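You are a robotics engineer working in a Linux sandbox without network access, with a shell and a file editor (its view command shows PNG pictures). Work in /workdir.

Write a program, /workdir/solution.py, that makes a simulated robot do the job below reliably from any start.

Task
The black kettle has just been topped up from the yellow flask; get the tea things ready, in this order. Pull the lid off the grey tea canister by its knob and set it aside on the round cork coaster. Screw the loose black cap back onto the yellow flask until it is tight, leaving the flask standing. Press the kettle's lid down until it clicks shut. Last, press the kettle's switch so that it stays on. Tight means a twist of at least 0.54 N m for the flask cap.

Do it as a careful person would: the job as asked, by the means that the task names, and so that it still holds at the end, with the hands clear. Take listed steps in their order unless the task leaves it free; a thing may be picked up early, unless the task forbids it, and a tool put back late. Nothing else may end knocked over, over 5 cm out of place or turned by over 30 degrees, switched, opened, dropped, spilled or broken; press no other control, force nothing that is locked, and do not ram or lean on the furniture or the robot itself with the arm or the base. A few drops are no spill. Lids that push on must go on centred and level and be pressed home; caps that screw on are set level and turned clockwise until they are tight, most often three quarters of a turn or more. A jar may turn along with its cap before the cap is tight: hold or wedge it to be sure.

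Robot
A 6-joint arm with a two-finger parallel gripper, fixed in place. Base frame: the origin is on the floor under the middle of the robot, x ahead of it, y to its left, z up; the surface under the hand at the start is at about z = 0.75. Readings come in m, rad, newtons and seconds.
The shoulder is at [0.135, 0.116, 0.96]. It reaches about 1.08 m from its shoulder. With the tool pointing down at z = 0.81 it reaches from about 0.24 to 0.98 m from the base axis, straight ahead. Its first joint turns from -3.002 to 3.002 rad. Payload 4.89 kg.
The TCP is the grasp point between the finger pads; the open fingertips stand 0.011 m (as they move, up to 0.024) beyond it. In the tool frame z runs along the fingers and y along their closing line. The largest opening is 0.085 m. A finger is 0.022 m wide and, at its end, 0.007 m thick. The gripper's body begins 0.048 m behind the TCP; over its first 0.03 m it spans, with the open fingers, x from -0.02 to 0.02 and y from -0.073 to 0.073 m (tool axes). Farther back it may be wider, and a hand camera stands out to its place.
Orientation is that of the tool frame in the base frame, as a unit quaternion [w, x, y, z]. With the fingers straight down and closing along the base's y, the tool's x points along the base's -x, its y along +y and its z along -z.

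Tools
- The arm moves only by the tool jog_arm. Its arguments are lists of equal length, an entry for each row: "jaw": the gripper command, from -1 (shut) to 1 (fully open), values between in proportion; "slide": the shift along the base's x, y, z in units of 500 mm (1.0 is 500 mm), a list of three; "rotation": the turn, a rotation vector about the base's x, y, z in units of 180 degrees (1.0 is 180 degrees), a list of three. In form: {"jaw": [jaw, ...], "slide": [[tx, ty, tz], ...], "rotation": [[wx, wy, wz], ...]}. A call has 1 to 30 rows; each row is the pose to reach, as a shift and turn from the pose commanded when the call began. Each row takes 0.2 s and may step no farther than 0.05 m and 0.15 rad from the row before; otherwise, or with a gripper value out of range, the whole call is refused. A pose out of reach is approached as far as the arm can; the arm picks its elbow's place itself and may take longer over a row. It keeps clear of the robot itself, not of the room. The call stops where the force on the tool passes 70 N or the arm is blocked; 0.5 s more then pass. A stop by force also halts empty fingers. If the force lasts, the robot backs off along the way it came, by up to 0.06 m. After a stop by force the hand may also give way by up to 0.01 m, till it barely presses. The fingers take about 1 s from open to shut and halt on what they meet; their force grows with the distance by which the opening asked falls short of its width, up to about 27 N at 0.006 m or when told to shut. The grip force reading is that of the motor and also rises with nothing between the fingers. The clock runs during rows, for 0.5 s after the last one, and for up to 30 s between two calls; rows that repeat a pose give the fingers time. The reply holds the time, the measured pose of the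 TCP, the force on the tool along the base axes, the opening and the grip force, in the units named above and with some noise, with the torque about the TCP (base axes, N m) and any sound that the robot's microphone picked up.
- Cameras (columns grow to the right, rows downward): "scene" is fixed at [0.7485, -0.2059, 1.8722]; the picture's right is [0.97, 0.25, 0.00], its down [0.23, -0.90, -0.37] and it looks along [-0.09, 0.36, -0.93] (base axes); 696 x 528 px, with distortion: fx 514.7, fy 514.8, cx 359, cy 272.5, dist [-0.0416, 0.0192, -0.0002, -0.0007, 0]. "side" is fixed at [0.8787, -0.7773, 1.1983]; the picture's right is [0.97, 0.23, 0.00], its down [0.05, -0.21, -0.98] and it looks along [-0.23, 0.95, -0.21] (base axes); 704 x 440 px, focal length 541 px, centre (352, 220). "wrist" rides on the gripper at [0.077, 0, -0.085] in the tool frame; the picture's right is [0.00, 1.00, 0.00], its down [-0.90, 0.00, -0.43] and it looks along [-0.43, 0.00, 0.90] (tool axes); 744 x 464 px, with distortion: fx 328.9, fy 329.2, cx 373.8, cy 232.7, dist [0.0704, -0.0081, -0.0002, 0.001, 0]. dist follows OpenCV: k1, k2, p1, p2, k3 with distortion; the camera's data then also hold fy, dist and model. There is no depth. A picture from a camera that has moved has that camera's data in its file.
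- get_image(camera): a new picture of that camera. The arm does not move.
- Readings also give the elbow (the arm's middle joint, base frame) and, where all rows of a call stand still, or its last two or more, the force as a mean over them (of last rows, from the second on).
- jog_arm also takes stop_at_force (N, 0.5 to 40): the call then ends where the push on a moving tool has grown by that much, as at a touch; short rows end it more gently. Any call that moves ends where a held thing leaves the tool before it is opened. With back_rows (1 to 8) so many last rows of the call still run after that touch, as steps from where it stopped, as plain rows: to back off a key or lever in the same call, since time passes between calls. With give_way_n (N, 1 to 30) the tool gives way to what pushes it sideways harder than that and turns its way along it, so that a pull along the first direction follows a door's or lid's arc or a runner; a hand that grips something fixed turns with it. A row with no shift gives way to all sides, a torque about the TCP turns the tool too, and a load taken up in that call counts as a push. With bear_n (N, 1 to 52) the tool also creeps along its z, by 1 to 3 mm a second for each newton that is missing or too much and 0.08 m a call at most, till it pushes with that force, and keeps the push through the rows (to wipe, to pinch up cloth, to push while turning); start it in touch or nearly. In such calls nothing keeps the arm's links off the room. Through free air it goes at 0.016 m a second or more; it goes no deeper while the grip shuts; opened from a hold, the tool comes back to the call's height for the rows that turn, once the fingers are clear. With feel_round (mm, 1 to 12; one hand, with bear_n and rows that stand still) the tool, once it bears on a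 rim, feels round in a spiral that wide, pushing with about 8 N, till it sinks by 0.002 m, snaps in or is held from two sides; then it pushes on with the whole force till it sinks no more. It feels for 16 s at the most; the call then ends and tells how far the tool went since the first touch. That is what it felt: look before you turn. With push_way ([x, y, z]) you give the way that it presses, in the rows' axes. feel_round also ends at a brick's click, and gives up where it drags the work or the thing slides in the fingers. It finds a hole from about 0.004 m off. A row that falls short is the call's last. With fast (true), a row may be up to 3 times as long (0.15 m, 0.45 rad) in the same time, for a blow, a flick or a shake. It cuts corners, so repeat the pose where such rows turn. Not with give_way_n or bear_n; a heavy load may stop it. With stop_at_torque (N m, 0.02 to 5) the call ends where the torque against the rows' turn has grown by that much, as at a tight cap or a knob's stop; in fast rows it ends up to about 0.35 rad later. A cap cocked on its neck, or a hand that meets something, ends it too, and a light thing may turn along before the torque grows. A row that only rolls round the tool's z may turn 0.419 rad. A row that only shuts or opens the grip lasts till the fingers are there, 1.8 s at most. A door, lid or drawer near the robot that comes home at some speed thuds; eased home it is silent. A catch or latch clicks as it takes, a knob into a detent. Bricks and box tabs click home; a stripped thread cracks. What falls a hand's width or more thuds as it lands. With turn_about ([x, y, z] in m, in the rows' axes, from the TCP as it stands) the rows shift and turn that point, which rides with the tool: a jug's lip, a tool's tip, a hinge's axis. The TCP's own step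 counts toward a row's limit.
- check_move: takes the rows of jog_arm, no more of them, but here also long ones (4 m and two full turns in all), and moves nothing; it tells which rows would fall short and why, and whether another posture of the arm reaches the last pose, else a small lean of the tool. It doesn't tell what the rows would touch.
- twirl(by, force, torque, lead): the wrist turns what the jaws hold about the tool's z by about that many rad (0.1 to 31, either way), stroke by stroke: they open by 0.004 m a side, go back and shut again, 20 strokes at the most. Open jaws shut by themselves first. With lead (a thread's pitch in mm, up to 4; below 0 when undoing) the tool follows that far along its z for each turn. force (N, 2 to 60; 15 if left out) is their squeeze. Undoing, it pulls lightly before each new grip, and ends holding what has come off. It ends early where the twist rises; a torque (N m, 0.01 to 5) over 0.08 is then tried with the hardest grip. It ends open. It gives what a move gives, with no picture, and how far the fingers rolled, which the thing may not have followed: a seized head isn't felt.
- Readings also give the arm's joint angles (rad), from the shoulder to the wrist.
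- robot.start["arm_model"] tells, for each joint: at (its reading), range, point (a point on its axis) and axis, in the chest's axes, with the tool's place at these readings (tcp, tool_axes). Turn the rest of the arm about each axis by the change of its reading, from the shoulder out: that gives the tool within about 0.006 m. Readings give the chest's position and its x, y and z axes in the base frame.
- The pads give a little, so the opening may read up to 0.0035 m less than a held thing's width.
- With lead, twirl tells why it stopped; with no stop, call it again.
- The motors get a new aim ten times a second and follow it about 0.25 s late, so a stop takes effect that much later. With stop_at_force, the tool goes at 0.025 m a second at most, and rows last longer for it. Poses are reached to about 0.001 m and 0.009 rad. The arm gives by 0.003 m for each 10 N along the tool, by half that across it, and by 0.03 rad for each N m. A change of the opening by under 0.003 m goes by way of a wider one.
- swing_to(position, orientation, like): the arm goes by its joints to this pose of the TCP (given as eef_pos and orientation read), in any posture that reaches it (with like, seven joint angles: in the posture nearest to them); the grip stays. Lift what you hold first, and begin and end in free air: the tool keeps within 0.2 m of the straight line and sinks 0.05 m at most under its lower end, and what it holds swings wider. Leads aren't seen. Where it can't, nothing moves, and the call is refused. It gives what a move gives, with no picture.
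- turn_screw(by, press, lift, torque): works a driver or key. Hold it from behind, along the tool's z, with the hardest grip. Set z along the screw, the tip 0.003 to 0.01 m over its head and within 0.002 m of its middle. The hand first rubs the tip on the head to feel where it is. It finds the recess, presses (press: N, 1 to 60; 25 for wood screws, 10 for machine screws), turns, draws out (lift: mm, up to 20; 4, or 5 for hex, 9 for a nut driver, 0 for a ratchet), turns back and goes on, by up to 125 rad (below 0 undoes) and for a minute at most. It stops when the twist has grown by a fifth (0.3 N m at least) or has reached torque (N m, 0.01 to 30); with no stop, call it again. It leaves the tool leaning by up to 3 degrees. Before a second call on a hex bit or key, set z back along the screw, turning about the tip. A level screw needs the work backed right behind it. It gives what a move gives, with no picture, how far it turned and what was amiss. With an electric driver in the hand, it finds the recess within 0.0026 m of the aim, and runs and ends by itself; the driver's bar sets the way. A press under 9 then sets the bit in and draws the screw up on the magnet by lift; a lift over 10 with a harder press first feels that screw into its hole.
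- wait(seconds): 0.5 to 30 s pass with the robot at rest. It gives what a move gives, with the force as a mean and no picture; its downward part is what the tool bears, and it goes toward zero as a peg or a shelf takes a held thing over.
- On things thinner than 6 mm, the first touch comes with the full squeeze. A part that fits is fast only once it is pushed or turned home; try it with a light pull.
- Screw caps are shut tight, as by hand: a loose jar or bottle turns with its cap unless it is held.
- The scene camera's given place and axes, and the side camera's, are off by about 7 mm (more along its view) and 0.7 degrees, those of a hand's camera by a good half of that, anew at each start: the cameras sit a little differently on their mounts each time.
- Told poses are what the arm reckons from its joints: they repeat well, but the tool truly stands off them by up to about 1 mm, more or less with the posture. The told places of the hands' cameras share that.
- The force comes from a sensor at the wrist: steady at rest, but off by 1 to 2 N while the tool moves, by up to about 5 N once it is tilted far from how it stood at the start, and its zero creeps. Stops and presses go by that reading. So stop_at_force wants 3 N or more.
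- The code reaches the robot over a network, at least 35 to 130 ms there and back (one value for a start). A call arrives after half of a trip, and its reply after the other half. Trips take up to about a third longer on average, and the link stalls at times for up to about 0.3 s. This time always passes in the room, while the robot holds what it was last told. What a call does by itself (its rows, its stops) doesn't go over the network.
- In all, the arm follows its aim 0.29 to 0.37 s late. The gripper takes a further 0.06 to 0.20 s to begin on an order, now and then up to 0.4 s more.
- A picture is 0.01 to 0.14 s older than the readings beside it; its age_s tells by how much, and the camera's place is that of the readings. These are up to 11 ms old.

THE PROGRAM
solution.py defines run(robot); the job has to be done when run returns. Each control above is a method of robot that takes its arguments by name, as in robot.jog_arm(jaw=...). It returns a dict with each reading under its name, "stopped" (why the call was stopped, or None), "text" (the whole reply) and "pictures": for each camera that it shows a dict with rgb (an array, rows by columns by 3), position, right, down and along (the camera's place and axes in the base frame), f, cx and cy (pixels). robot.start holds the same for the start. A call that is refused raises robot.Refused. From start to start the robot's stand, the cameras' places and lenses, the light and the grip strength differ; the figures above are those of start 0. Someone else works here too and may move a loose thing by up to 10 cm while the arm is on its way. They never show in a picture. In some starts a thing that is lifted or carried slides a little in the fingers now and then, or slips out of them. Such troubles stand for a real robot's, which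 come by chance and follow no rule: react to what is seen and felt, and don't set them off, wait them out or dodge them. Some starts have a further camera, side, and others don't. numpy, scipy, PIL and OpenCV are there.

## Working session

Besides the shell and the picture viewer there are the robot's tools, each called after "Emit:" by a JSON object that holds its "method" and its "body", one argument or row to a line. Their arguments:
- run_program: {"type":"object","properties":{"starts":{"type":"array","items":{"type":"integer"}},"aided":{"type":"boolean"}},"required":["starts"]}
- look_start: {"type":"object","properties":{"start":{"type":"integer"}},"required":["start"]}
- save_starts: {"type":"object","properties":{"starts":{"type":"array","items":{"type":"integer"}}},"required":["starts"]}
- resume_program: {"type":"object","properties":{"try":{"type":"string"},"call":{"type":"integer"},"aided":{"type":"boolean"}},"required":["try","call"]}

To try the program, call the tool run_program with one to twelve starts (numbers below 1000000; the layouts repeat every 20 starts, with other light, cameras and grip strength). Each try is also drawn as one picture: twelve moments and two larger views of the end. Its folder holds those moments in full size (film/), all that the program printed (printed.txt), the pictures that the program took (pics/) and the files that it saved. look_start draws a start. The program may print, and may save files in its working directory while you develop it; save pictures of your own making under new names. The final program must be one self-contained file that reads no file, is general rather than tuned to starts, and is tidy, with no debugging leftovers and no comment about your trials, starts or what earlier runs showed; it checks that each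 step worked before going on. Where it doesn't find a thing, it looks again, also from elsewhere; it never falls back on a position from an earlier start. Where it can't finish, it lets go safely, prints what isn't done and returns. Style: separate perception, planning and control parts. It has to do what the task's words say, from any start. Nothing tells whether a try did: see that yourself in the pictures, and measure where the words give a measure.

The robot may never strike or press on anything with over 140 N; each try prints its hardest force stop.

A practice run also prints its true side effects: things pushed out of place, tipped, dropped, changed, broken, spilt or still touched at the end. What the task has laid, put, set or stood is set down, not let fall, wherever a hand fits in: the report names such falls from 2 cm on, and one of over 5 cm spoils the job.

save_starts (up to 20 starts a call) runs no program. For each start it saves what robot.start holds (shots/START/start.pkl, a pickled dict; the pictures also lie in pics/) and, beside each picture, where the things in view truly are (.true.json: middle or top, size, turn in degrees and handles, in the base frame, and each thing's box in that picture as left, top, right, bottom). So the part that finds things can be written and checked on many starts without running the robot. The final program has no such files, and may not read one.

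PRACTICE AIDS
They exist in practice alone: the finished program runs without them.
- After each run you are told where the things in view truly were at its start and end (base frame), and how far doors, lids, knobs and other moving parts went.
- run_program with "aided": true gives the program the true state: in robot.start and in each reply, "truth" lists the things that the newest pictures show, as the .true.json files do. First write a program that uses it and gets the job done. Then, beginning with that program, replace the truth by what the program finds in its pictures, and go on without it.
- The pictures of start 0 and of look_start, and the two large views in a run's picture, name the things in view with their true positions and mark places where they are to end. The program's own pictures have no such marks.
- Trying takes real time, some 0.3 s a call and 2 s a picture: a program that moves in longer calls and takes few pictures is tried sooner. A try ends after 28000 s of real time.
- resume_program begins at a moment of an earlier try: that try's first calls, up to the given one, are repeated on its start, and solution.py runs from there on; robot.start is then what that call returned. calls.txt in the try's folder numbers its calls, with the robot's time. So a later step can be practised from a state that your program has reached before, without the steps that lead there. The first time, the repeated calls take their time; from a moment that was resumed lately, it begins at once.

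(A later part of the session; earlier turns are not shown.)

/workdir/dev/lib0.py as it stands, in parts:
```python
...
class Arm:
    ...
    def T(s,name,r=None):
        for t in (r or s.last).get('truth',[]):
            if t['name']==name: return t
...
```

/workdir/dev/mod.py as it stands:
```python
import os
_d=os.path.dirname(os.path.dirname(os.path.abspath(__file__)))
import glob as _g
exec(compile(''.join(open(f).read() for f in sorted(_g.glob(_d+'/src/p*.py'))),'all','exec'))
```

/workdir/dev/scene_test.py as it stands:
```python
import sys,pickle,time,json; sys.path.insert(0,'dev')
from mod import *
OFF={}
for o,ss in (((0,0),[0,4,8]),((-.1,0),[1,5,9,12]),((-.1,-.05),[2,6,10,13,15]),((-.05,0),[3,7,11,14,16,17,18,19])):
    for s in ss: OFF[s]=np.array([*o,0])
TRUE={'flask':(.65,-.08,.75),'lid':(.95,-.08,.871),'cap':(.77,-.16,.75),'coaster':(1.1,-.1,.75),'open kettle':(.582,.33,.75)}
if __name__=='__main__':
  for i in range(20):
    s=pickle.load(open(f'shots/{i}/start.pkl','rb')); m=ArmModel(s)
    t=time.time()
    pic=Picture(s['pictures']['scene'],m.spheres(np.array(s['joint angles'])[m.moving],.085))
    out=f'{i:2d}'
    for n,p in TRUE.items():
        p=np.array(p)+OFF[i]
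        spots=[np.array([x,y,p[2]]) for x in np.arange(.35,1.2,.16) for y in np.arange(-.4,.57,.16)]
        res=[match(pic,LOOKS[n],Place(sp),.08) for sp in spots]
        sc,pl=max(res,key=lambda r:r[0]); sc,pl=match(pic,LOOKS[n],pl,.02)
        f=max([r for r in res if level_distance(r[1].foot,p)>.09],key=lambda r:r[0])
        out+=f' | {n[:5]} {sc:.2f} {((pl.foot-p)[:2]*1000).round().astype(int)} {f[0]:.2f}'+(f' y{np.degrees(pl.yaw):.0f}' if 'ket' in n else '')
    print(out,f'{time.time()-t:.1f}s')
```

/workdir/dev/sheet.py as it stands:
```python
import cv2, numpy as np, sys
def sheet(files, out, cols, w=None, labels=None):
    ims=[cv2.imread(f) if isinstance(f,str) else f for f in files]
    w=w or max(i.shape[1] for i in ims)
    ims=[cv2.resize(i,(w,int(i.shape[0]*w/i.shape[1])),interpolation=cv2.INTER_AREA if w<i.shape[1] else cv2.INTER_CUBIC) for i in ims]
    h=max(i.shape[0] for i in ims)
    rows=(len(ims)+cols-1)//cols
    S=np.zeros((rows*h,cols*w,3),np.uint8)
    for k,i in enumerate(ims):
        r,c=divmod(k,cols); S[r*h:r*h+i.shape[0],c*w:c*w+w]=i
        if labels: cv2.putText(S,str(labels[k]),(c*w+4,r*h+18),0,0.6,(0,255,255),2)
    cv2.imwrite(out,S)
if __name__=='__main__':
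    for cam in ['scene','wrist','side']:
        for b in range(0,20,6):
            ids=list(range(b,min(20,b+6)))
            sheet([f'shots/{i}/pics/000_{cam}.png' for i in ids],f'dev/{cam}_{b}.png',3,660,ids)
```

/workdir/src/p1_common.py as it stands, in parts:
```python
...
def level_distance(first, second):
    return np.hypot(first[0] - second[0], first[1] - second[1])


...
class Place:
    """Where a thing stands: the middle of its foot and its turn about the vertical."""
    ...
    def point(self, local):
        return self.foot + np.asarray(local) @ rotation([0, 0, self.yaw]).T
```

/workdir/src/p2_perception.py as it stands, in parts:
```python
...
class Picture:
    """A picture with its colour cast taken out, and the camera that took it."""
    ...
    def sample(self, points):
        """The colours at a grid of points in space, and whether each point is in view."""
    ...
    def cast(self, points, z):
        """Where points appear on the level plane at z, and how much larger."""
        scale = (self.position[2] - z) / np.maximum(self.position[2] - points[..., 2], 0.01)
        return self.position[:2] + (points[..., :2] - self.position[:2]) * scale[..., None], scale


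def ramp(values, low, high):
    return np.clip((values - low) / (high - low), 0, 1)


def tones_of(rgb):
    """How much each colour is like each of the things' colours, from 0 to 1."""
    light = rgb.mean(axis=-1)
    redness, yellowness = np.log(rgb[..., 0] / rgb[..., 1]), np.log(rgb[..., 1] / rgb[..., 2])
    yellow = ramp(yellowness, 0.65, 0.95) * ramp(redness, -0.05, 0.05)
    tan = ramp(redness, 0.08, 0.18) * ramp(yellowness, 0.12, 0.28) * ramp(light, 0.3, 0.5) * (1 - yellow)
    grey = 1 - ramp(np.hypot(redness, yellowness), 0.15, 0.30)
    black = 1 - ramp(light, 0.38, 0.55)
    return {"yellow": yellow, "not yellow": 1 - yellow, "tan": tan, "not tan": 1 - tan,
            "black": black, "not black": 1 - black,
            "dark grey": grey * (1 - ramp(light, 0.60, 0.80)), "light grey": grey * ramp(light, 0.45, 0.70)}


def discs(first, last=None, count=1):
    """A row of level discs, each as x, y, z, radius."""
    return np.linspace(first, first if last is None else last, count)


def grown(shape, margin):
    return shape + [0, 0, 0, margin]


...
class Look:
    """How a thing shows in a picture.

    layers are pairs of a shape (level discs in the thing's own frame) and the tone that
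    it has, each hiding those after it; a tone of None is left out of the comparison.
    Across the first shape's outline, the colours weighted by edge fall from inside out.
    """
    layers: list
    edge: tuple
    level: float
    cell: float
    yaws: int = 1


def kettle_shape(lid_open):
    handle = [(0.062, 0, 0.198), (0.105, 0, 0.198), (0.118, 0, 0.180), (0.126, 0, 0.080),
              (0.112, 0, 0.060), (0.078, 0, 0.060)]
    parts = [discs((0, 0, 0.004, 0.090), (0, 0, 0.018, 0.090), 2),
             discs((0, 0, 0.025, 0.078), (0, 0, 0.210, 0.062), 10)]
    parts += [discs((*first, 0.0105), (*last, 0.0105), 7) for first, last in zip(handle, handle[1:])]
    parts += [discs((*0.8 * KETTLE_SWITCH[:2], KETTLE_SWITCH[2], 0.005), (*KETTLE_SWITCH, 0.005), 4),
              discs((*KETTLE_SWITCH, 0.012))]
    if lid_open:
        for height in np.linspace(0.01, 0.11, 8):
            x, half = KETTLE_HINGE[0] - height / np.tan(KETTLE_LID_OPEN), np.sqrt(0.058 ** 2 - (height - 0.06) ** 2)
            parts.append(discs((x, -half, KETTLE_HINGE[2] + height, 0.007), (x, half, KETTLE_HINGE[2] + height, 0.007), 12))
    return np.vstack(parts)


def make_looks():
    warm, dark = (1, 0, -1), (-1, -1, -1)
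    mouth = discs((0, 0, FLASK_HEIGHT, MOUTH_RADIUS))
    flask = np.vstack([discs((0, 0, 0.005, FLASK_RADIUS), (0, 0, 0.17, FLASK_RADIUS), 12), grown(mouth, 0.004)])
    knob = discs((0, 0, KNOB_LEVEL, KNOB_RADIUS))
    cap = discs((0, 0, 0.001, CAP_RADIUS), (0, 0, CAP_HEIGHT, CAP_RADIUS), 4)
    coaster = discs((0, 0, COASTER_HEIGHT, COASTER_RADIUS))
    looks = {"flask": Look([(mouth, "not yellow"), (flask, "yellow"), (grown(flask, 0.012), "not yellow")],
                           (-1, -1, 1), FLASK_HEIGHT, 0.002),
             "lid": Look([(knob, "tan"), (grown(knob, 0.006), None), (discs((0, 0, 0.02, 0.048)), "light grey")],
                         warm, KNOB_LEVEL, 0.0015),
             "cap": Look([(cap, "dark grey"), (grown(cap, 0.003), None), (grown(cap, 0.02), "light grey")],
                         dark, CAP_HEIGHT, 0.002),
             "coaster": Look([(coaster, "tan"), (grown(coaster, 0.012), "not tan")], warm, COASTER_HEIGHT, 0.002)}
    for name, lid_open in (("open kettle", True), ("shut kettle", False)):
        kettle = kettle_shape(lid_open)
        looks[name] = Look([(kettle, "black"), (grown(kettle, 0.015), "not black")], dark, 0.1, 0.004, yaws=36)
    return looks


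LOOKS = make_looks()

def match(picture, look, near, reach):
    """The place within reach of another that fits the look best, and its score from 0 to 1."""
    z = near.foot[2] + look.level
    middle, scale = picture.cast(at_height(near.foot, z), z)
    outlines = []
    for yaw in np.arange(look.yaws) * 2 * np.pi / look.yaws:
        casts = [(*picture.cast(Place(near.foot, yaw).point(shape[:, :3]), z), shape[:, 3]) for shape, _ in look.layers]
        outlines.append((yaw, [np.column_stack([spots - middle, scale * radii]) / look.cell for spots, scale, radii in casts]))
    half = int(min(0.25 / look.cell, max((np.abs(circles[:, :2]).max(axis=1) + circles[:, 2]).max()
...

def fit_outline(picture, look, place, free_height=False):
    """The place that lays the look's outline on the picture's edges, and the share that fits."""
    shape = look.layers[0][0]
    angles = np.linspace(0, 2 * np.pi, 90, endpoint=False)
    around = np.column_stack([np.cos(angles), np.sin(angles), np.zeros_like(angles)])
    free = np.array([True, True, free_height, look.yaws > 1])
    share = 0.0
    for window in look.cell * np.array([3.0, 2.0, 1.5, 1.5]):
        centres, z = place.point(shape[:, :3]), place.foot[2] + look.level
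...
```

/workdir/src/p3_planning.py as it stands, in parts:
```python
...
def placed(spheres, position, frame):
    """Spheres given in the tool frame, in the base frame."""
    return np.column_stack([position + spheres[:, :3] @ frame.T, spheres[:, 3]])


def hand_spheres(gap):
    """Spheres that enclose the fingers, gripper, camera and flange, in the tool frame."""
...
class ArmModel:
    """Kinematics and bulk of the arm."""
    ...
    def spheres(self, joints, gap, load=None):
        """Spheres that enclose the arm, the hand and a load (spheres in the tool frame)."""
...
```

View /workdir/dev/a.png

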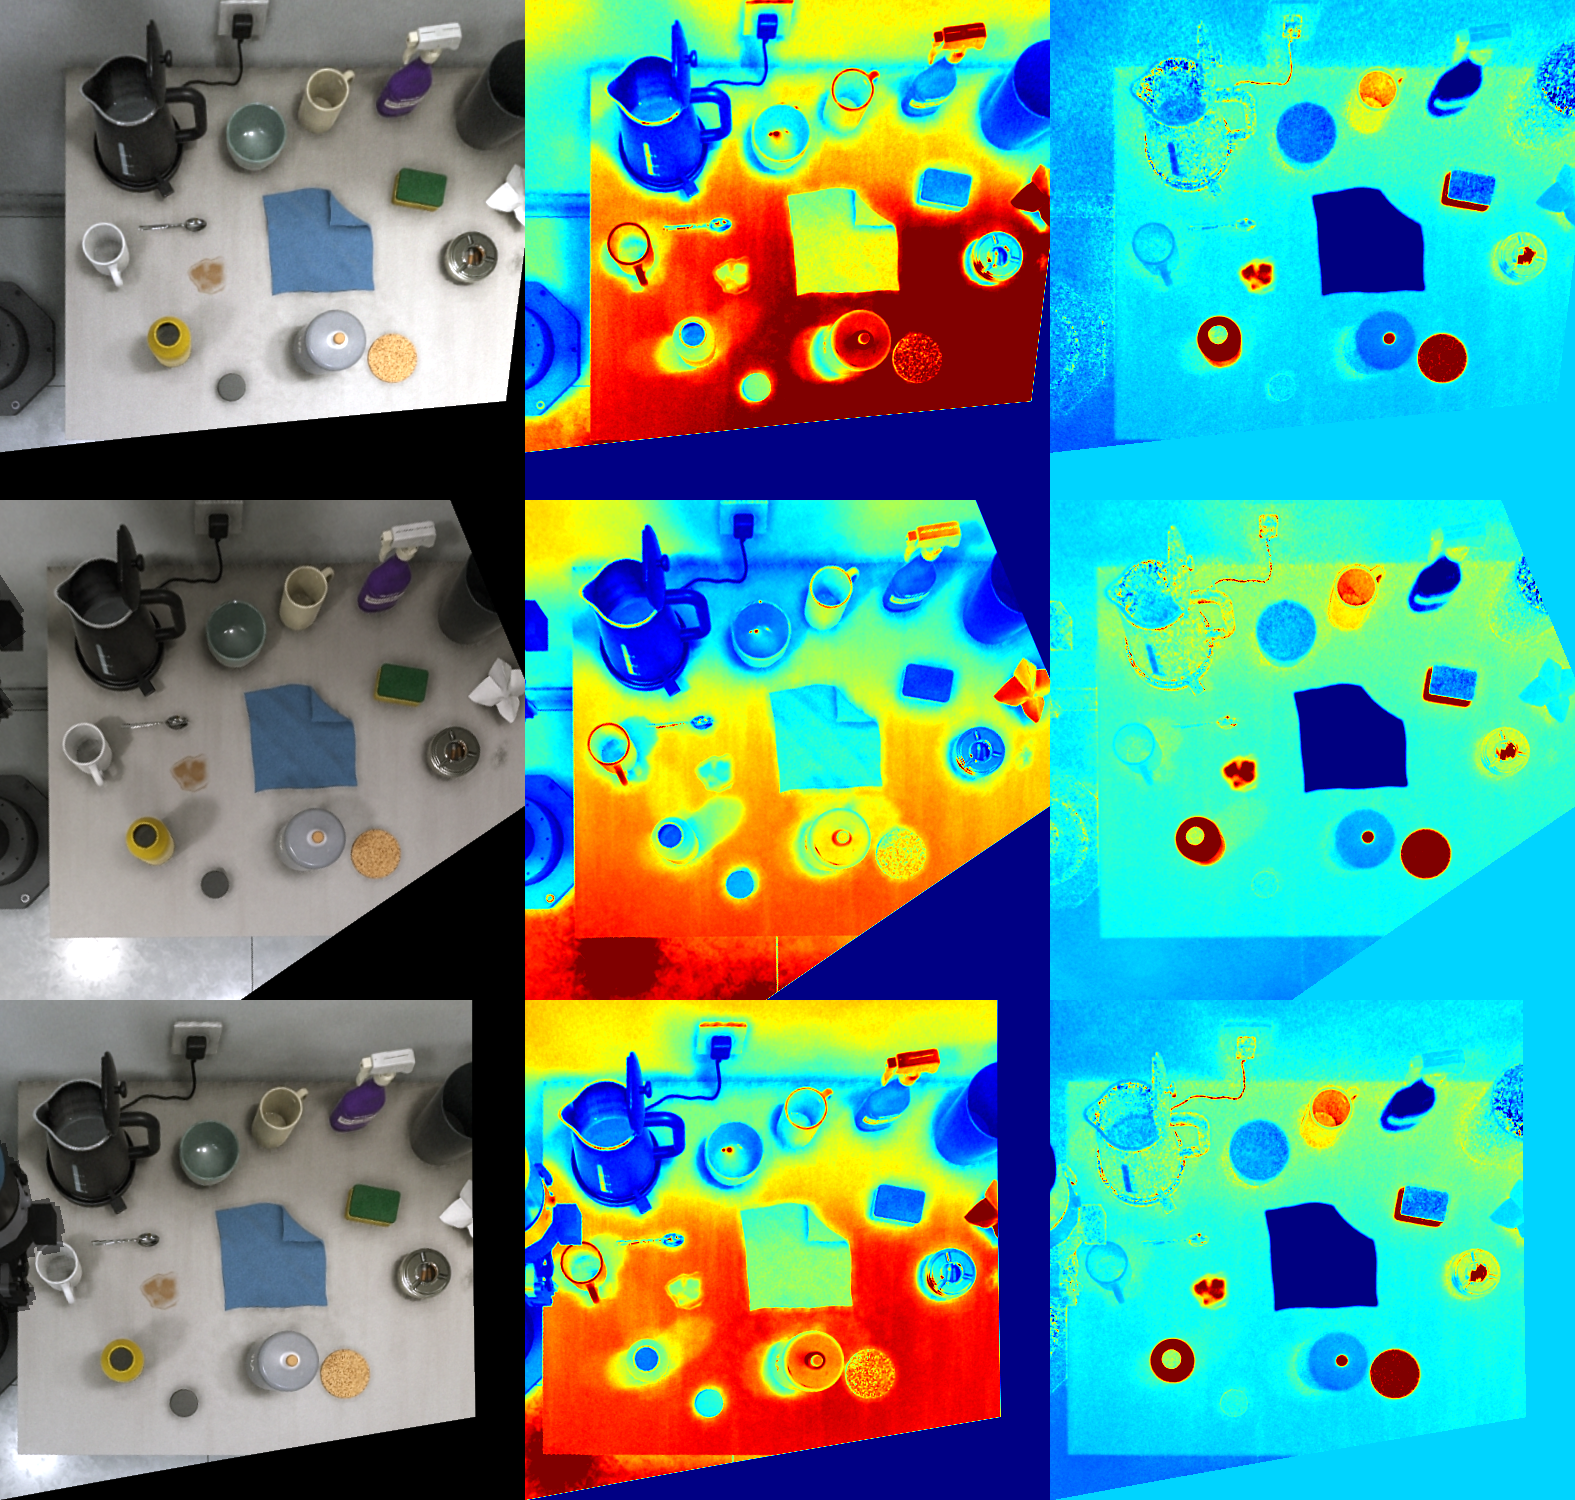

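```bash
cd /workdir; python3 - <<'E'
import re
s=open('src/p2_perception.py').read()
a=s.index('def tones_of'); b=s.index('def discs(')
s=s[:a]+'''def tones_of(rgb, seen):
    """How much each colour in a patch is like each of the things' colours, from 0 to 1."""
    light = rgb.mean(axis=-1)
    light /= np.percentile(light[seen], 70)
    redness, yellowness = np.log(rgb[..., 0] / rgb[..., 1]), np.log(rgb[..., 1] / rgb[..., 2])
    yellow = ramp(yellowness, 0.6, 0.9)
    tan = ramp(redness, 0.08, 0.16) * ramp(yellowness, 0.12, 0.25) * ramp(light, 0.45, 0.75) * (1 - yellow)
    grey = 1 - ramp(np.hypot(redness, yellowness), 0.15, 0.30)
    black = 1 - ramp(light, 0.45, 0.70)
    return {"yellow": yellow, "not yellow": 1 - yellow, "tan": tan, "not tan": 1 - tan,
            "black": black, "not black": 1 - black,
            "dark grey": grey * (1 - ramp(light, 0.60, 0.80)), "light grey": grey * ramp(light, 0.45, 0.70)}


'''+s[b:]
a=s.index('def match('); b=s.index('def fit_outline')
s=s[:a]+'''def silhouettes(picture, look, place):
    """The look's layers as masks on its plane, centred on the place."""
    casts = [picture.cast(place.point(shape[:, :3]), place.foot[2] + look.level) for shape, _ in look.layers]
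    half = look.half_cells
    covered, masks = np.zeros((2 * half + 1,) * 2, np.uint8), []
    for (spots, scale), (shape, _) in zip(casts, look.layers):
        before = covered.copy()
        circles = np.column_stack([spots - place.foot[:2], scale * shape[:, 3]]) / look.cell + [half, half, -0.5]
        for column, row, radius in np.round(16 * np.clip(circles, 0, 1000)).astype(int).tolist():
            cv2.circle(covered, (column, row), radius, 1, -1, shift=4)
        masks.append((covered - before).astype(np.float32))
    return masks


def slopes_of(image):
    return np.dstack(np.gradient(cv2.GaussianBlur(image.astype(np.float32), (0, 0), 1.0)))


def match(picture, look, near, reach, yaws=(0.0,)):
    """The place within reach of another that fits the look best, and its score from 0 to 1."""
    steps = int(reach / look.cell) + 1
    offsets = np.arange(-look.half_cells - steps, look.half_cells + steps + 1) * look.cell
    x, y = np.meshgrid(near[0] + offsets, near[1] + offsets)
    rgb, seen = picture.sample(np.dstack([x, y, np.full_like(x, near[2] + look.level)]))
    best = 0.0, Place(near)
    if seen.mean() < 0.1:
        return best
    tones = tones_of(rgb, seen)
    if any(tones[tone][seen].sum() < 20 for _, tone in look.layers if tone):
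        return best
    edges = slopes_of(np.log(rgb) @ np.array(look.edge))
    edges /= np.hypot(np.linalg.norm(edges, axis=2, keepdims=True), 0.02)

    def share(values, weights, sizes):
        in_view = cv2.matchTemplate(seen.astype(np.float32), sizes, cv2.TM_CCORR)
        total = cv2.matchTemplate((values.T * seen.T).T.astype(np.float32), weights, cv2.TM_CCORR)
        return np.maximum(total, 0) / np.maximum(in_view, 0.4 * sizes.sum() + 1e-3)

    for yaw in yaws:
        masks = silhouettes(picture, look, Place(near, yaw))
        outline = slopes_of(masks[0])
        scores = share(edges, outline, np.linalg.norm(outline, axis=2))
        for mask, (_, tone) in zip(masks, look.layers):
            if tone:
                scores *= share(tones[tone], mask, mask)
        row, column = np.unravel_index(scores.argmax(), scores.shape)
        if scores[row, column] > best[0]:
            best = scores[row, column], Place(near + np.array([column - steps, row - steps, 0]) * look.cell, yaw)
    return best


def search(picture, look, spots, reach):
    """The best match within reach of any of these spots, and its score."""
    def score_of(found):
        return found[0]

    rough = sorted((match(picture, look, spot, reach) for spot in spots), key=score_of, reverse=True)
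    yaws = np.arange(look.yaws) * 2 * np.pi / look.yaws
    return max((match(picture, look, place.foot, 0.25 * look.half_cells * look.cell, yaws)
                for _, place in rough[:6]), key=score_of)


'''+s[b:]
s=s.replace('''    cell: float
    yaws: int = 1
''','''    cell: float
    half_cells: int
    yaws: int = 1
''')
s=s.replace('(-1, -1, 1), FLASK_HEIGHT, 0.002)','(0, -1, 1), FLASK_HEIGHT, 0.002, 40)').replace('warm, KNOB_LEVEL, 0.0015)','warm, KNOB_LEVEL, 0.0015, 36)').replace('dark, CAP_HEIGHT, 0.002)','dark, CAP_HEIGHT, 0.002, 30)').replace('warm, COASTER_HEIGHT, 0.002)','warm, COASTER_HEIGHT, 0.002, 34)').replace('0.1, 0.004, yaws=36','0.1, 0.004, 55, yaws=60').replace('(-1, -1, -1)\n','(-1 / 3, -1 / 3, -1 / 3)\n')
open('src/p2_perception.py','w').write(s)
s=open('dev/scene_test.py').read()
a=s.index('        res=[match'); b=s.index("        out+=")
s=s[:a]+'''        sc,pl=search(pic,LOOKS[n],spots,.08)
        yaws=np.arange(LOOKS[n].yaws)*2*np.pi/LOOKS[n].yaws
        res=sorted([match(pic,LOOKS[n],sp,.08) for sp in spots],key=lambda r:-r[0])[:8]
        res=[match(pic,LOOKS[n],r[1].foot,.02,yaws) for r in res if level_distance(r[1].foot,p)>.09]
        f=max(res+[(0,Place(p))],key=lambda r:r[0])
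'''+s[b:]
s=s.replace("{f[0]:.2f}'","{f[0]:.2f}'+(str((f[1].foot-OFF[i])[:2].round(2)) if f[0]>.6*sc else '')")
open('dev/scene_test.py','w').write(s)
E
python3 dev/scene_test.py
```

```text
 0 | flask 0.35 [ 2 -8] 0.01 | lid 0.87 [ 0 -5] 0.35 | cap 0.93 [-2 -6] 0.64[0.79 0.57] | coast 0.87 [ 2 -6] 0.07 | open  0.53 [ 0 -6] 0.26 y0 7.4s
 1 | flask 0.37 [ 6 12] 0.04 | lid 0.86 [ 1 10] 0.30 | cap 0.95 [ 2 14] 0.69[0.51 0.13] | coast 0.90 [ 0 10] 0.06 | open  0.57 [732  82] 0.59[1.32 0.42] y60 8.3s
 2 | flask 0.34 [-4 10] 0.02 | lid 0.85 [-5  8] 0.31 | cap 0.92 [-8 10] 0.42 | coast 0.85 [-4 10] 0.11 | open  0.46 [-8 16] 0.23 y0 8.5s
 3 | flask 0.40 [18 -8] 0.02 | lid 0.88 [ 16 -11] 0.33 | cap 0.94 [ 18 -10] 0.60[0.53 0.1 ] | coast 0.86 [ 18 -12] 0.11 | open  0.65 [746  58] 0.37 y354 7.7s
 4 | flask 0.36 [ -6 -16] 0.01 | lid 0.78 [ -9 -14] 0.43 | cap 0.89 [-10 -14] 0.58[0.79 0.55] | coast 0.91 [-10 -14] 0.05 | open  0.58 [ -8 -18] 0.31 y0 7.1s
 5 | flask 0.38 [10  0] 0.01 | lid 0.89 [ 9 -3] 0.31 | cap 0.89 [10  0] 0.67[0.52 0.1 ] | coast 0.86 [ 8 -2] 0.08 | open  0.65 [732  74] 0.69[1.32 0.4 ] y30 7.8s
 6 | flask 0.14 [-2 -2] 0.00 | lid 0.85 [ 1 -6] 0.41 | cap 0.88 [-2 -4] 0.69[0.49 0.1 ] | coast 0.87 [ 2 -6] 0.09 | open  0.56 [-4  0] 0.23 y0 7.4s
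 7 | flask 0.32 [ 12 -12] 0.01 | lid 0.90 [ 6 -6] 0.38 | cap 0.93 [10 -6] 0.68[0.52 0.11] | coast 0.90 [ 6 -6] 0.07 | open  0.47 [718  58] 0.46[1.3  0.39] y246 7.9s
 8 | flask 0.31 [ 6 -6] 0.01 | lid 0.77 [ 3 -5] 0.41 | cap 0.95 [ 0 -6] 0.59[0.78 0.57] | coast 0.89 [ 4 -4] 0.09 | open  0.62 [ 4 -6] 0.23 y0 7.1s
 9 | flask 0.32 [10  0] 0.01 | lid 0.84 [9 1] 0.37 | cap 0.94 [6 2] 0.51 | coast 0.87 [8 2] 0.09 | open  0.55 [736  82] 0.57[1.32 0.41] y66 7.3s
10 | flask 0.52 [0 4] 0.01 | lid 0.84 [-3  4] 0.48 | cap 0.91 [-4  4] 0.48 | coast 0.89 [-4  4] 0.07 | open  0.62 [720  72] 0.63[1.31 0.41] y198 7.6s
11 | flask 0.38 [-10 -10] 0.02 | lid 0.91 [-10 -14] 0.37 | cap 0.96 [-12 -14] 0.55 | coast 0.84 [-10 -16] 0.11 | open  0.50 [-10 -14] 0.50[1.3  0.38] y0 7.6s
12 | flask 0.40 [ 0 10] 0.02 | lid 0.88 [-5 12] 0.41 | cap 0.96 [-4 12] 0.57 | coast 0.91 [-6 14] 0.09 | open  0.53 [-4  6] 0.50[1.3  0.42] y0 7.8s
13 | flask 0.29 [ 0 26] 0.02 | lid 0.83 [-9 24] 0.43 | cap 0.89 [-6 28] 0.52 | coast 0.88 [-12  28] 0.11 | open  0.67 [716  96] 0.67[1.3  0.43] y60 8.5s
14 | flask 0.40 [-4 14] 0.02 | lid 0.82 [-7 13] 0.38 | cap 0.97 [-8 16] 0.64[0.51 0.13] | coast 0.88 [-10  14] 0.11 | open  0.56 [-6 14] 0.56[1.3  0.42] y0 7.9s
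15 | flask 0.44 [ 0 -6] 0.02 | lid 0.88 [-2 -7] 0.38 | cap 0.92 [-4 -6] 0.56[0.51 0.11] | coast 0.86 [ -2 -10] 0.11 | open  0.60 [732  64] 0.61[1.31 0.39] y246 8.1s
16 | flask 0.38 [-2 -8] 0.01 | lid 0.91 [-1 -9] 0.39 | cap 0.91 [ -4 -10] 0.58[0.5 0.1] | coast 0.84 [  0 -10] 0.10 | open  0.69 [726  70] 0.70[1.31 0.4 ] y42 7.1s
17 | flask 0.38 [10 -8] 0.01 | lid 0.81 [ 8 -3] 0.41 | cap 0.95 [ 8 -6] 0.59[0.78 0.56] | coast 0.88 [10 -2] 0.11 | open  0.59 [  2 -10] 0.54[1.31 0.4 ] y0 7.4s
18 | flask 0.36 [ -2 -10] 0.00 | lid 0.89 [ -5 -14] 0.39 | cap 0.96 [ -6 -14] 0.51 | coast 0.90 [ -8 -14] 0.13 | open  0.53 [ -6 -18] 0.47[1.3  0.39] y0 6.9s
19 | flask 0.24 [  0 -14] 0.01 | lid 0.83 [  1 -18] 0.39 | cap 0.84 [  0 -18] 0.41 | coast 0.88 [  0 -20] 0.07 | open  0.53 [  2 -14] 0.21 y0 6.9s
```

```bash
cd /workdir; cat > dev/show.py <<'E'
import sys; sys.path.insert(0,'dev')
from mod import *
def show(pic,look,place,size=400,up=4):
    n=look.half_cells
    off=(np.arange((2*n+1)*up)-((2*n+1)*up-1)/2)*look.cell/up
    x,y=np.meshgrid(place.foot[0]+off,place.foot[1]+off)
    rgb,seen=pic.sample(np.dstack([x,y,0*x+place.foot[2]+look.level]))
    im=(np.clip((rgb/1.5)**.8*255,0,255)*(0.6+0.4*seen[...,None]))[...,::-1].astype(np.uint8).copy()
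    cov=np.zeros(im.shape[:2],np.uint8)
    for k,(shape,tone) in enumerate(look.layers):
        spots,scale=pic.cast(place.point(shape[:,:3]),place.foot[2]+look.level)
        c=np.column_stack([spots-place.foot[:2],scale*shape[:,3]])/look.cell*up+[(len(off)-1)/2,(len(off)-1)/2,-.5]
        for a,b,r in np.round(16*np.clip(c,0,3000)).astype(int).tolist(): cv2.circle(cov,(a,b),r,1,-1,shift=4)
        if k<len(look.layers)-1:
            cs,_=cv2.findContours(cov,cv2.RETR_LIST,cv2.CHAIN_APPROX_NONE)
            for cc in cs:
                for q in cc[::4,0]: im[q[1],q[0]]=(0,0,255) if k==0 else (0,255,0)
    return cv2.resize(im[::-1],(size,size),interpolation=cv2.INTER_CUBIC)
E
cat > dev/t.py <<'E'
import sys,pickle; sys.path.insert(0,'dev')
from show import *
from scene_test import OFF,TRUE
from sheet import sheet
ims=[]
for n in ('flask','open kettle'):
  for i in (0,6,19,2):
    s=pickle.load(open(f'shots/{i}/start.pkl','rb')); m=ArmModel(s)
    pic=Picture(s['pictures']['scene'],m.spheres(np.array(s['joint angles'])[m.moving],.085))
    sc,pl=search(pic,LOOKS[n],[np.array(TRUE[n])+OFF[i]],.05)
    ims.append(show(pic,LOOKS[n],pl))
sheet(ims,'dev/a.png',4,400)
E
python3 dev/t.py
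```

```text
(no output)
```

View /workdir/dev/a.png

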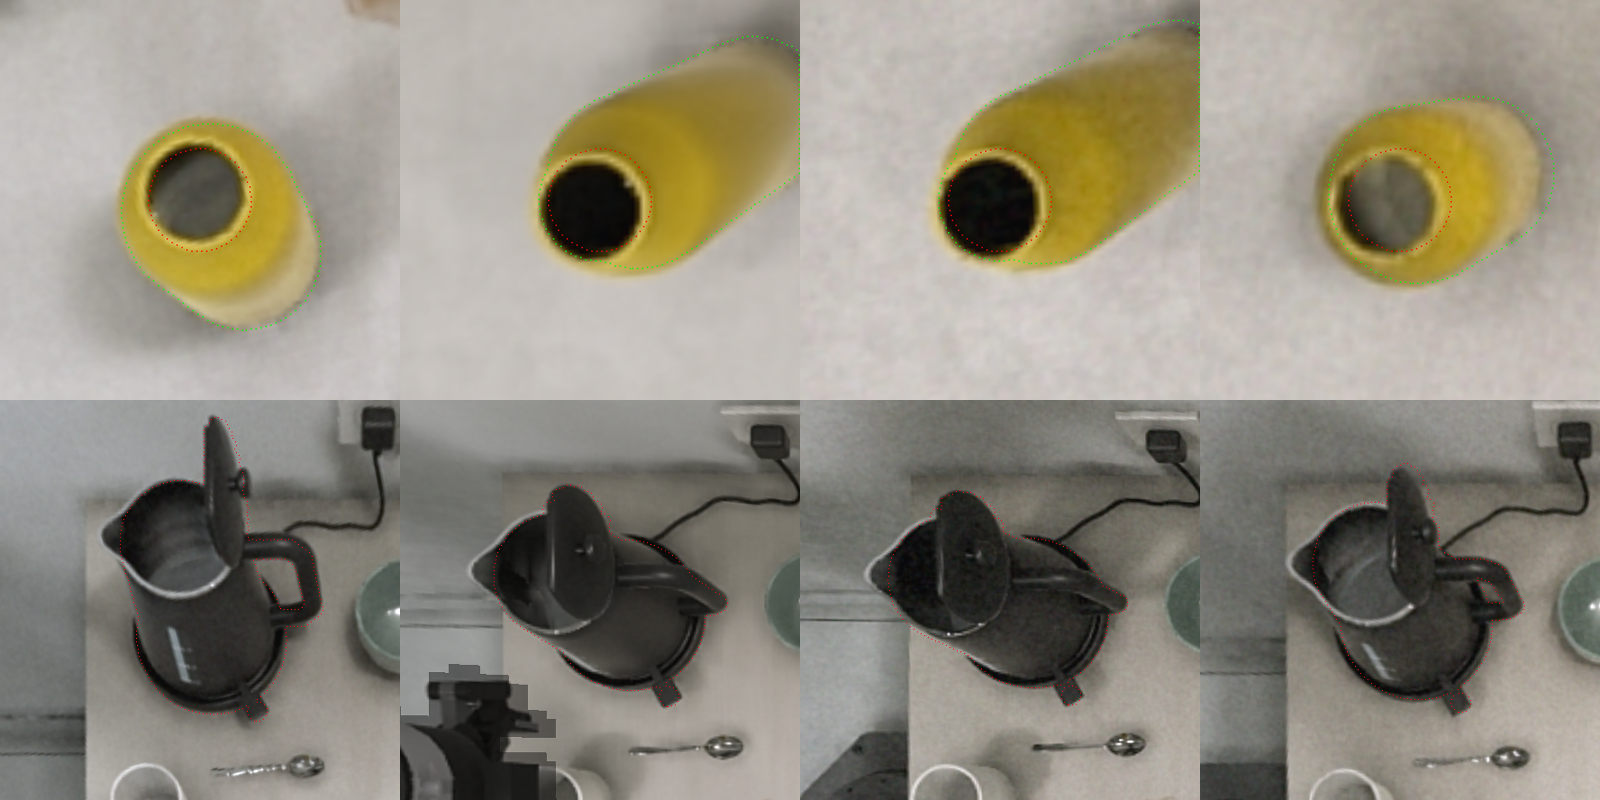

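```bash
cd /workdir; python3 - <<'E'
s=open('src/p2_perception.py').read()
s=s.replace('''    redness, yellowness = np.log(rgb[..., 0] / rgb[..., 1]), np.log(rgb[..., 1] / rgb[..., 2])
    yellow = ramp(yellowness, 0.6, 0.9)
''','''    redness, yellowness = np.log(rgb[..., 0] / rgb[..., 1]), np.log(rgb[..., 1] / rgb[..., 2])
    yellow = ramp(yellowness, 0.6, 0.9) * ramp(light, 0.12, 0.22)
''')
s=s.replace('''    edges = slopes_of(np.log(rgb) @ np.array(look.edge))
    edges /= np.hypot(np.linalg.norm(edges, axis=2, keepdims=True), 0.02)
''','''    edges = slopes_of(rgb @ np.array(look.edge)) / np.percentile(rgb[seen], 70)
    edges /= np.hypot(np.linalg.norm(edges, axis=2, keepdims=True), 0.015)
''')
s=s.replace('''    flask = np.vstack([discs((0, 0, 0.005, FLASK_RADIUS), (0, 0, 0.17, FLASK_RADIUS), 12), grown(mouth, 0.004)])
''','''    shoulder = np.vstack([discs((0, 0, 0.14, FLASK_RADIUS), (0, 0, 0.17, FLASK_RADIUS), 4), grown(mouth, 0.004)])
''')
s=s.replace('''Look([(mouth, "not yellow"), (flask, "yellow"), (grown(flask, 0.012), "not yellow")],
                           (0, -1, 1), FLASK_HEIGHT, 0.002, 40),''','''Look([(mouth, "not yellow"), (shoulder, "yellow")], (-0.5, -0.5, 0.5), FLASK_HEIGHT, 0.0015, 40),''')
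s=s.replace('''             discs((0, 0, 0.025, 0.078), (0, 0, 0.210, 0.062), 10)]''','''             discs((0, 0, 0.025, 0.078), (0, 0, 0.210, 0.062), 10),
             discs((-0.040, 0, 0.205, 0.030), (-0.075, 0, 0.210, 0.008), 6)]''')
open('src/p2_perception.py','w').write(s)
s=open('dev/scene_test.py').read()
s=s.replace("for y in np.arange(-.4,.57,.16)]","for y in np.arange(-.4,.57,.16) if np.hypot(x,y)<1.17]")
open('dev/scene_test.py','w').write(s)
E
cat > dev/wrist_test.py <<'E'
import sys,pickle,time; sys.path.insert(0,'dev')
from show import *
from scene_test import OFF,TRUE
from sheet import sheet
def hand(d,gap=.085):
    A=np.array([d['right'],d['down'],d['along']]).T
    T=np.array([[0,1,0],[-.9031,0,-.4294],[-.4294,0,.9031]]).T
    R=A@T.T; return placed(hand_spheres(gap),np.array(d['position'])-R@CAMERA_IN_TOOL,R)
ims=[];labs=[]
for run in sys.argv[1:]:
  for k,r in enumerate(pickle.load(open(f'runs/{run}_start0/shots.pkl','rb'))):
    d=r['pictures'].get('wrist')
    if d is None: continue
    pic=Picture(d,hand(d,r.get('arm',{}).get('finger_gap',.085)))
    for n,p in TRUE.items():
        p=np.array(p); L=LOOKS[n]
        c=p+L.level*UP
        if not pic.sample(c[None,None])[1].all() or np.linalg.norm(c-pic.position)>.45: continue
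        sc,pl=search(pic,L,[p+[.02,.01,0]],.05)
        p2,sh=fit_outline(pic,L,pl); p3,sh3=fit_outline(pic,L,pl,True)
        print(run,k,f'{n:11s} d {np.linalg.norm(c-pic.position):.2f} sc {sc:.2f}',((p2.foot-p)*1000).round(1),f'{sh:.2f}',((p3.foot-p)*1000).round(1),f'{sh3:.2f}',round(np.degrees(p2.yaw),1))
        ims.append(show(pic,L,p3,240)); labs.append(f'{k} {sc:.2f}')
sheet(ims,'dev/a.png',7,240,labs)
E
python3 dev/wrist_test.py 002; python3 dev/scene_test.py | cut -c1-170
```

```text
002 0 flask       d 0.28 sc 0.49 [ 1.5 -0.6  0. ] 0.39 [  7.5  -0.5 -17.6] 1.00 0.0
002 1 flask       d 0.16 sc 0.58 [ 1.2 -0.3  0. ] 0.37 [ 7.1  0.2 -9.2] 1.00 0.0
002 1 cap         d 0.39 sc 0.61 [ 2.4 -0.2  0. ] 0.89 [ 2.9 -0.5 -0.8] 0.88 0.0
002 2 lid         d 0.35 sc 0.69 [3.4 0.1 0. ] 0.54 [ 23.4   6.4 -16.3] 0.68 0.0
002 2 cap         d 0.37 sc 0.83 [ 2.9 -0.6  0. ] 1.00 [ 2.9 -0.6  0.1] 1.00 0.0
002 3 cap         d 0.25 sc 0.86 [1.6 1.2 0. ] 0.98 [ 2.   1.4 -1. ] 0.98 0.0
002 4 lid         d 0.26 sc 0.81 [ 3.8 -0.1  0. ] 0.61 [ 14.8   1.  -11.3] 0.73 0.0
002 5 lid         d 0.18 sc 0.80 [5.3 0.5 0. ] 0.72 [13.7  1.2 -6.3] 0.83 0.0
002 5 coaster     d 0.39 sc 0.08 [31.3 14.   0. ] 0.31 [29.1 13.9  2.1] 0.37 0.0
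002 6 flask       d 0.28 sc 0.49 [2.3 1.2 0. ] 0.37 [  5.   -4.9 -17.1] 1.00 0.0
002 7 open kettle d 0.41 sc 0.36 [ 3.5 -1.6  0. ] 0.51 [ 4.7 -2.  -8.8] 0.61 0.1
002 8 open kettle d 0.41 sc 0.49 [-0.7  1.8  0. ] 0.57 [-0.6  2.8 -2.7] 0.62 -0.5
002 9 open kettle d 0.38 sc 0.68 [ 2.1 -9.5  0. ] 0.42 [-4.1  5.3 -8.5] 0.57 137.5
002 10 open kettle d 0.31 sc 0.65 [-1.8  0.2  0. ] 0.62 [-1.8  0.3 -0.1] 0.63 161.6
 0 | flask 0.54 [-1 -6] 0.03 | lid 0.88 [ 0 -5] 0.31 | cap 0.92 [-2 -6] 0.64[0.79 0.57] | coast 0.88 [ 2 -6] 0.07 | open  0.56 [ 0 -6] 0.24 y0 6.8s
 1 | flask 0.48 [ 2 12] 0.02 | lid 0.86 [ 1 10] 0.26 | cap 0.94 [ 2 14] 0.68[0.51 0.13] | coast 0.91 [ 0 10] 0.06 | open  0.50 [ 8 10] 0.28 y0 7.8s
 2 | flask 0.58 [-9  8] 0.03 | lid 0.85 [-5  8] 0.26 | cap 0.92 [-8 10] 0.42 | coast 0.86 [-4 10] 0.10 | open  0.47 [-8 16] 0.23 y0 8.5s
 3 | flask 0.47 [16 -9] 0.03 | lid 0.89 [ 16 -11] 0.29 | cap 0.93 [ 18 -10] 0.60[0.53 0.1 ] | coast 0.87 [ 18 -12] 0.11 | open  0.51 [ 18 -18] 0.19 y6 7.4s
 4 | flask 0.48 [ -5 -12] 0.03 | lid 0.78 [ -9 -14] 0.39 | cap 0.89 [-10 -14] 0.58[0.79 0.55] | coast 0.92 [-10 -14] 0.06 | open  0.58 [ -8 -18] 0.19 y0 6.9s
 5 | flask 0.55 [ 8 -5] 0.02 | lid 0.90 [ 9 -3] 0.27 | cap 0.88 [8 0] 0.68[0.52 0.1 ] | coast 0.86 [ 8 -2] 0.08 | open  0.44 [  8 -10] 0.24 y6 7.9s
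 6 | flask 0.66 [-6 -7] 0.00 | lid 0.86 [ 1 -7] 0.36 | cap 0.88 [-2 -4] 0.70[0.48 0.1 ] | coast 0.89 [ 2 -6] 0.09 | open  0.59 [-4  0] 0.22 y0 6.9s
 7 | flask 0.49 [  7 -11] 0.04 | lid 0.90 [ 6 -6] 0.34 | cap 0.92 [10 -8] 0.68[0.52 0.11] | coast 0.90 [ 6 -6] 0.07 | open  0.42 [  6 -18] 0.20 y0 7.8s
 8 | flask 0.52 [ 2 -3] 0.03 | lid 0.78 [ 3 -3] 0.36 | cap 0.94 [ 2 -4] 0.59[0.78 0.57] | coast 0.90 [ 4 -4] 0.09 | open  0.62 [ 4 -6] 0.21 y0 6.9s
 9 | flask 0.56 [5 1] 0.03 | lid 0.85 [9 1] 0.33 | cap 0.93 [6 2] 0.50 | coast 0.87 [8 2] 0.09 | open  0.51 [8 2] 0.40[ 0.35 -0.  ] y0 7.1s
10 | flask 0.51 [-1  4] 0.03 | lid 0.85 [-3  4] 0.43 | cap 0.91 [-4  4] 0.48 | coast 0.90 [-4  4] 0.07 | open  0.50 [0 0] 0.20 y0 7.6s
11 | flask 0.51 [-11 -14] 0.04 | lid 0.92 [-10 -14] 0.33 | cap 0.95 [-12 -14] 0.55 | coast 0.85 [-10 -16] 0.13 | open  0.51 [-10 -14] 0.20 y0 7.8s
12 | flask 0.50 [-1  7] 0.03 | lid 0.89 [-5 12] 0.34 | cap 0.95 [-4 12] 0.57 | coast 0.91 [-6 14] 0.09 | open  0.53 [-4  6] 0.21 y0 7.3s
13 | flask 0.42 [-3 23] 0.04 | lid 0.85 [-8 24] 0.37 | cap 0.89 [-6 28] 0.53 | coast 0.88 [-12  28] 0.16 | open  0.51 [-4  8] 0.15 y6 8.6s
14 | flask 0.45 [-5 12] 0.03 | lid 0.83 [-7 13] 0.31 | cap 0.96 [-8 16] 0.64[0.51 0.13] | coast 0.88 [-10  14] 0.13 | open  0.55 [-2 14] 0.14 y0 7.1s
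15 | flask 0.54 [-3 -6] 0.04 | lid 0.88 [-2 -7] 0.32 | cap 0.91 [-4 -6] 0.56[0.51 0.11] | coast 0.87 [ -2 -10] 0.14 | open  0.57 [ 0 -4] 0.24 y0 7.4s
16 | flask 0.54 [ -5 -11] 0.02 | lid 0.91 [-1 -9] 0.33 | cap 0.91 [ -4 -10] 0.58[0.5 0.1] | coast 0.85 [  0 -10] 0.09 | open  0.57 [-6 -6] 0.18 y0 6.9s
17 | flask 0.48 [ 7 -8] 0.03 | lid 0.82 [ 8 -3] 0.36 | cap 0.94 [ 8 -6] 0.58[0.78 0.56] | coast 0.88 [10 -2] 0.11 | open  0.58 [  2 -10] 0.16 y0 7.2s
18 | flask 0.46 [ -2 -14] 0.01 | lid 0.89 [ -5 -14] 0.32 | cap 0.95 [ -6 -14] 0.50 | coast 0.90 [ -8 -14] 0.14 | open  0.50 [ -2 -26] 0.19 y6 7.2s
19 | flask 0.68 [ -5 -18] 0.00 | lid 0.85 [  1 -18] 0.37 | cap 0.84 [  0 -18] 0.41 | coast 0.86 [  0 -20] 0.07 | open  0.56 [  2 -18] 0.20 y0 7.6s
```

View /workdir/dev/a.png

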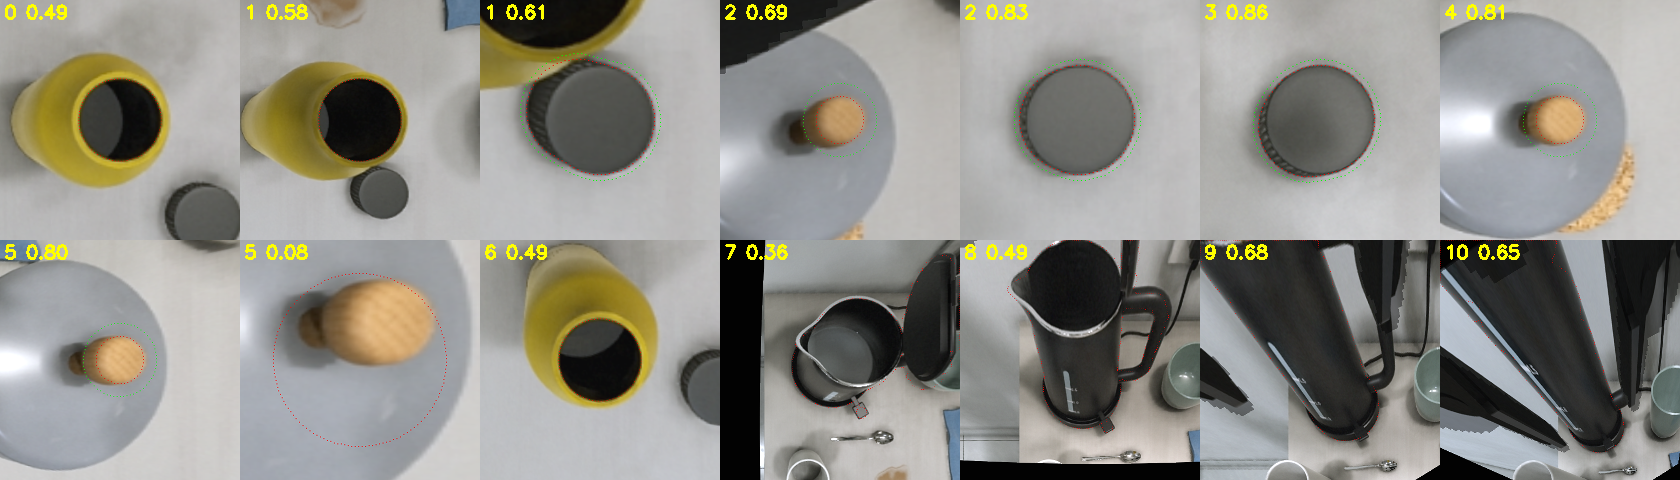

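```bash
cd /workdir; cat dev/e5.py; tail -45 runs/009_start0/printed.txt | cut -c1-220; python3 -c "
import pickle
s=pickle.load(open('shots/0/start.pkl','rb')); print(s['arm_model']['range']); print([k for k in s])"
```

```text
def run(robot):
    a=Arm(robot); a.jaw=-1
    def tt(tag):
        c,f=a.T('flask cap'),a.T('yellow flask'); l=a.last
        print(tag,l['eef_pos'],'F',l['contact_force'],'Mz',l['moment'][2],'gap',l['finger_gap'],'flask',f['centre'][:2],f['yaw'],'rel',(c['yaw']-f['yaw'])%360,'slip',round(np.degrees(l['joint angles'][6])+c['yaw']),(l['stopped'] or '')[:30], *[x for x in l['text'].split('\n') if 'heard' in x])
    a.rel((0,0,0.003),1); a.grip(1,1)
    for g in (0.004,0.016,0.024,0.030):
        print('gap',g)
        a.fine(np.r_[a.T('flask cap')['centre'][:2],1.0],tool(0,0,0)); a.grip(jaw(g),1)
        a.rel((0,0,-0.025),10,stop_at_force=5)
        N=52
        a.rel((0,0,0),10,bear_n=N); tt('bear%d'%N)
        c,f=a.T('flask cap'),a.T('yellow flask'); d=np.radians((c['yaw']-f['yaw'])%360-110)
        a.rel((0,0,0),8,(0,0,-d),bear_n=N); tt('turn')
        for i in range(4):
            a.rel((0,0,0),2,(0,0,-0.07),bear_n=N); tt('turn')
        a.rel((0,0,0),8,(0,0,0.45),bear_n=N); tt('back')
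        a.rel((0,0,0.025),8)
gap 0.004
bear52 [0.651, -0.0817, 0.9882] F [-4.5, 4.7, 51.7] Mz -0.02 gap 0.0 flask [0.651, -0.082] -97.0 rel 138.0 slip 20 
turn [0.6508, -0.0819, 0.9879] F [-4.5, 2.4, 52.5] Mz 0.25 gap 0.0 flask [0.651, -0.082] -97.0 rel 112.0 slip 22 
turn [0.651, -0.0828, 0.9879] F [-6.2, -0.2, 50.9] Mz 0.31 gap 0.0 flask [0.651, -0.082] -97.0 rel 112.0 slip 26 
turn [0.6511, -0.083, 0.9879] F [-6.8, -0.6, 51.3] Mz 0.28 gap 0.0 flask [0.652, -0.082] -97.0 rel 112.0 slip 30 
turn [0.6513, -0.0833, 0.9879] F [-8.1, 1.0, 54.5] Mz 0.25 gap 0.0 flask [0.652, -0.082] -98.0 rel 112.0 slip 33 
turn [0.6511, -0.0832, 0.9878] F [-7.8, 0.3, 52.7] Mz 0.3 gap 0.0 flask [0.652, -0.082] -98.0 rel 112.0 slip 37 
back [0.6523, -0.0812, 0.9878] F [-1.5, 4.8, 53.1] Mz -0.32 gap 0.0 flask [0.652, -0.082] -97.0 rel 112.0 slip 13 
gap 0.016
bear52 [0.6516, -0.0823, 0.9882] F [-7.0, 2.0, 52.2] Mz 0.01 gap 0.0165 flask [0.652, -0.082] -97.0 rel 112.0 slip -6 
turn [0.6517, -0.0825, 0.9882] F [-7.0, 2.9, 52.3] Mz 0.28 gap 0.0168 flask [0.652, -0.082] -97.0 rel 110.0 slip -7 
turn [0.6518, -0.0825, 0.9882] F [-5.7, 1.2, 51.8] Mz 0.45 gap 0.0168 flask [0.652, -0.082] -98.0 rel 108.0 slip -6 
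turn [0.6518, -0.0824, 0.9881] F [-4.4, 2.7, 51.4] Mz 0.59 gap 0.0168 flask [0.652, -0.082] -99.0 rel 107.0 slip -4 
turn [0.6518, -0.0823, 0.9881] F [-4.0, 1.0, 52.8] Mz 0.57 gap 0.0168 flask [0.652, -0.081] -99.0 rel 105.0 slip -2 
turn [0.652, -0.0826, 0.988] F [-4.1, 0.9, 52.3] Mz 0.58 gap 0.0168 flask [0.652, -0.081] -99.0 rel 105.0 slip 2 
back [0.6543, -0.0813, 0.988] F [2.7, 6.5, 52.0] Mz -0.51 gap 0.0171 flask [0.652, -0.081] -98.0 rel 105.0 slip -21 
gap 0.024
bear52 [0.6496, -0.0832, 0.9874] F [-6.5, 3.7, 51.6] Mz 0.0 gap 0.0255 flask [0.652, -0.081] -98.0 rel 105.0 slip -17 
turn [0.6497, -0.0837, 0.9874] F [-3.6, 1.5, 50.9] Mz -0.59 gap 0.0255 flask [0.652, -0.082] -96.0 rel 107.0 slip -17 
turn [0.6497, -0.0833, 0.9874] F [-3.8, 2.1, 51.0] Mz 0.6 gap 0.0255 flask [0.652, -0.082] -96.0 rel 105.0 slip -17 
turn [0.6505, -0.0832, 0.9876] F [-2.3, 2.1, 50.8] Mz 0.66 gap 0.0255 flask [0.653, -0.082] -98.0 rel 104.0 slip -16 
turn [0.6509, -0.0834, 0.9875] F [-0.6, 1.6, 50.6] Mz 0.68 gap 0.0255 flask [0.654, -0.082] -101.0 rel 103.0 slip -16 
turn [0.6514, -0.0839, 0.9875] F [-0.2, 0.5, 50.2] Mz 0.68 gap 0.0255 flask [0.654, -0.083] -105.0 rel 103.0 slip -16 
back [0.6508, -0.0848, 0.9875] F [-3.1, -1.1, 52.3] Mz -0.73 gap 0.0263 flask [0.653, -0.084] -84.0 rel 103.0 slip -18 
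gap 0.03
bear52 [0.6537, -0.0846, 0.987] F [-7.2, 1.7, 52.1] Mz 0.01 gap 0.0325 flask [0.654, -0.084] -83.0 rel 103.0 slip -1 
turn [0.6545, -0.0851, 0.9871] F [-2.7, 0.8, 51.2] Mz -0.71 gap 0.0325 flask [0.655, -0.086] -77.0 rel 103.0 slip -1 
turn [0.655, -0.0852, 0.987] F [-2.7, -0.1, 54.1] Mz 0.7 gap 0.0328 flask [0.655, -0.086] -78.0 rel 103.0 slip 0 
turn [0.6555, -0.0846, 0.987] F [0.2, 2.2, 52.8] Mz 0.66 gap 0.0328 flask [0.656, -0.086] -82.0 rel 103.0 slip 0 
turn [0.6556, -0.085, 0.9871] F [-0.1, -1.2, 50.7] Mz 0.7 gap 0.0325 flask [0.656, -0.086] -86.0 rel 103.0 slip 0 
turn [0.6557, -0.0857, 0.9871] F [-0.1, -0.6, 50.8] Mz 0.72 gap 0.0325 flask [0.656, -0.087] -89.0 rel 102.0 slip 0 
back [0.655, -0.0859, 0.9869] F [-3.4, 0.5, 52.7] Mz -0.75 gap 0.0328 flask [0.656, -0.087] -67.0 rel 102.0 slip -1 
[[-2.96706, 2.96706], [-1.65806, 1.95477], [0.0, 0.0], [0.03491, 2.86234], [-1.15192, 4.76475], [-2.96706, 2.96706], [-3.05433, 3.05433]]
['stopped', 'text', 'time', 'eef_pos', 'orientation', 'contact_force', 'moment', 'finger_gap', 'gripper_force', 'joint angles', 'elbow', 'chest position', 'chest axes', 'pictures', 'arm_model']
```

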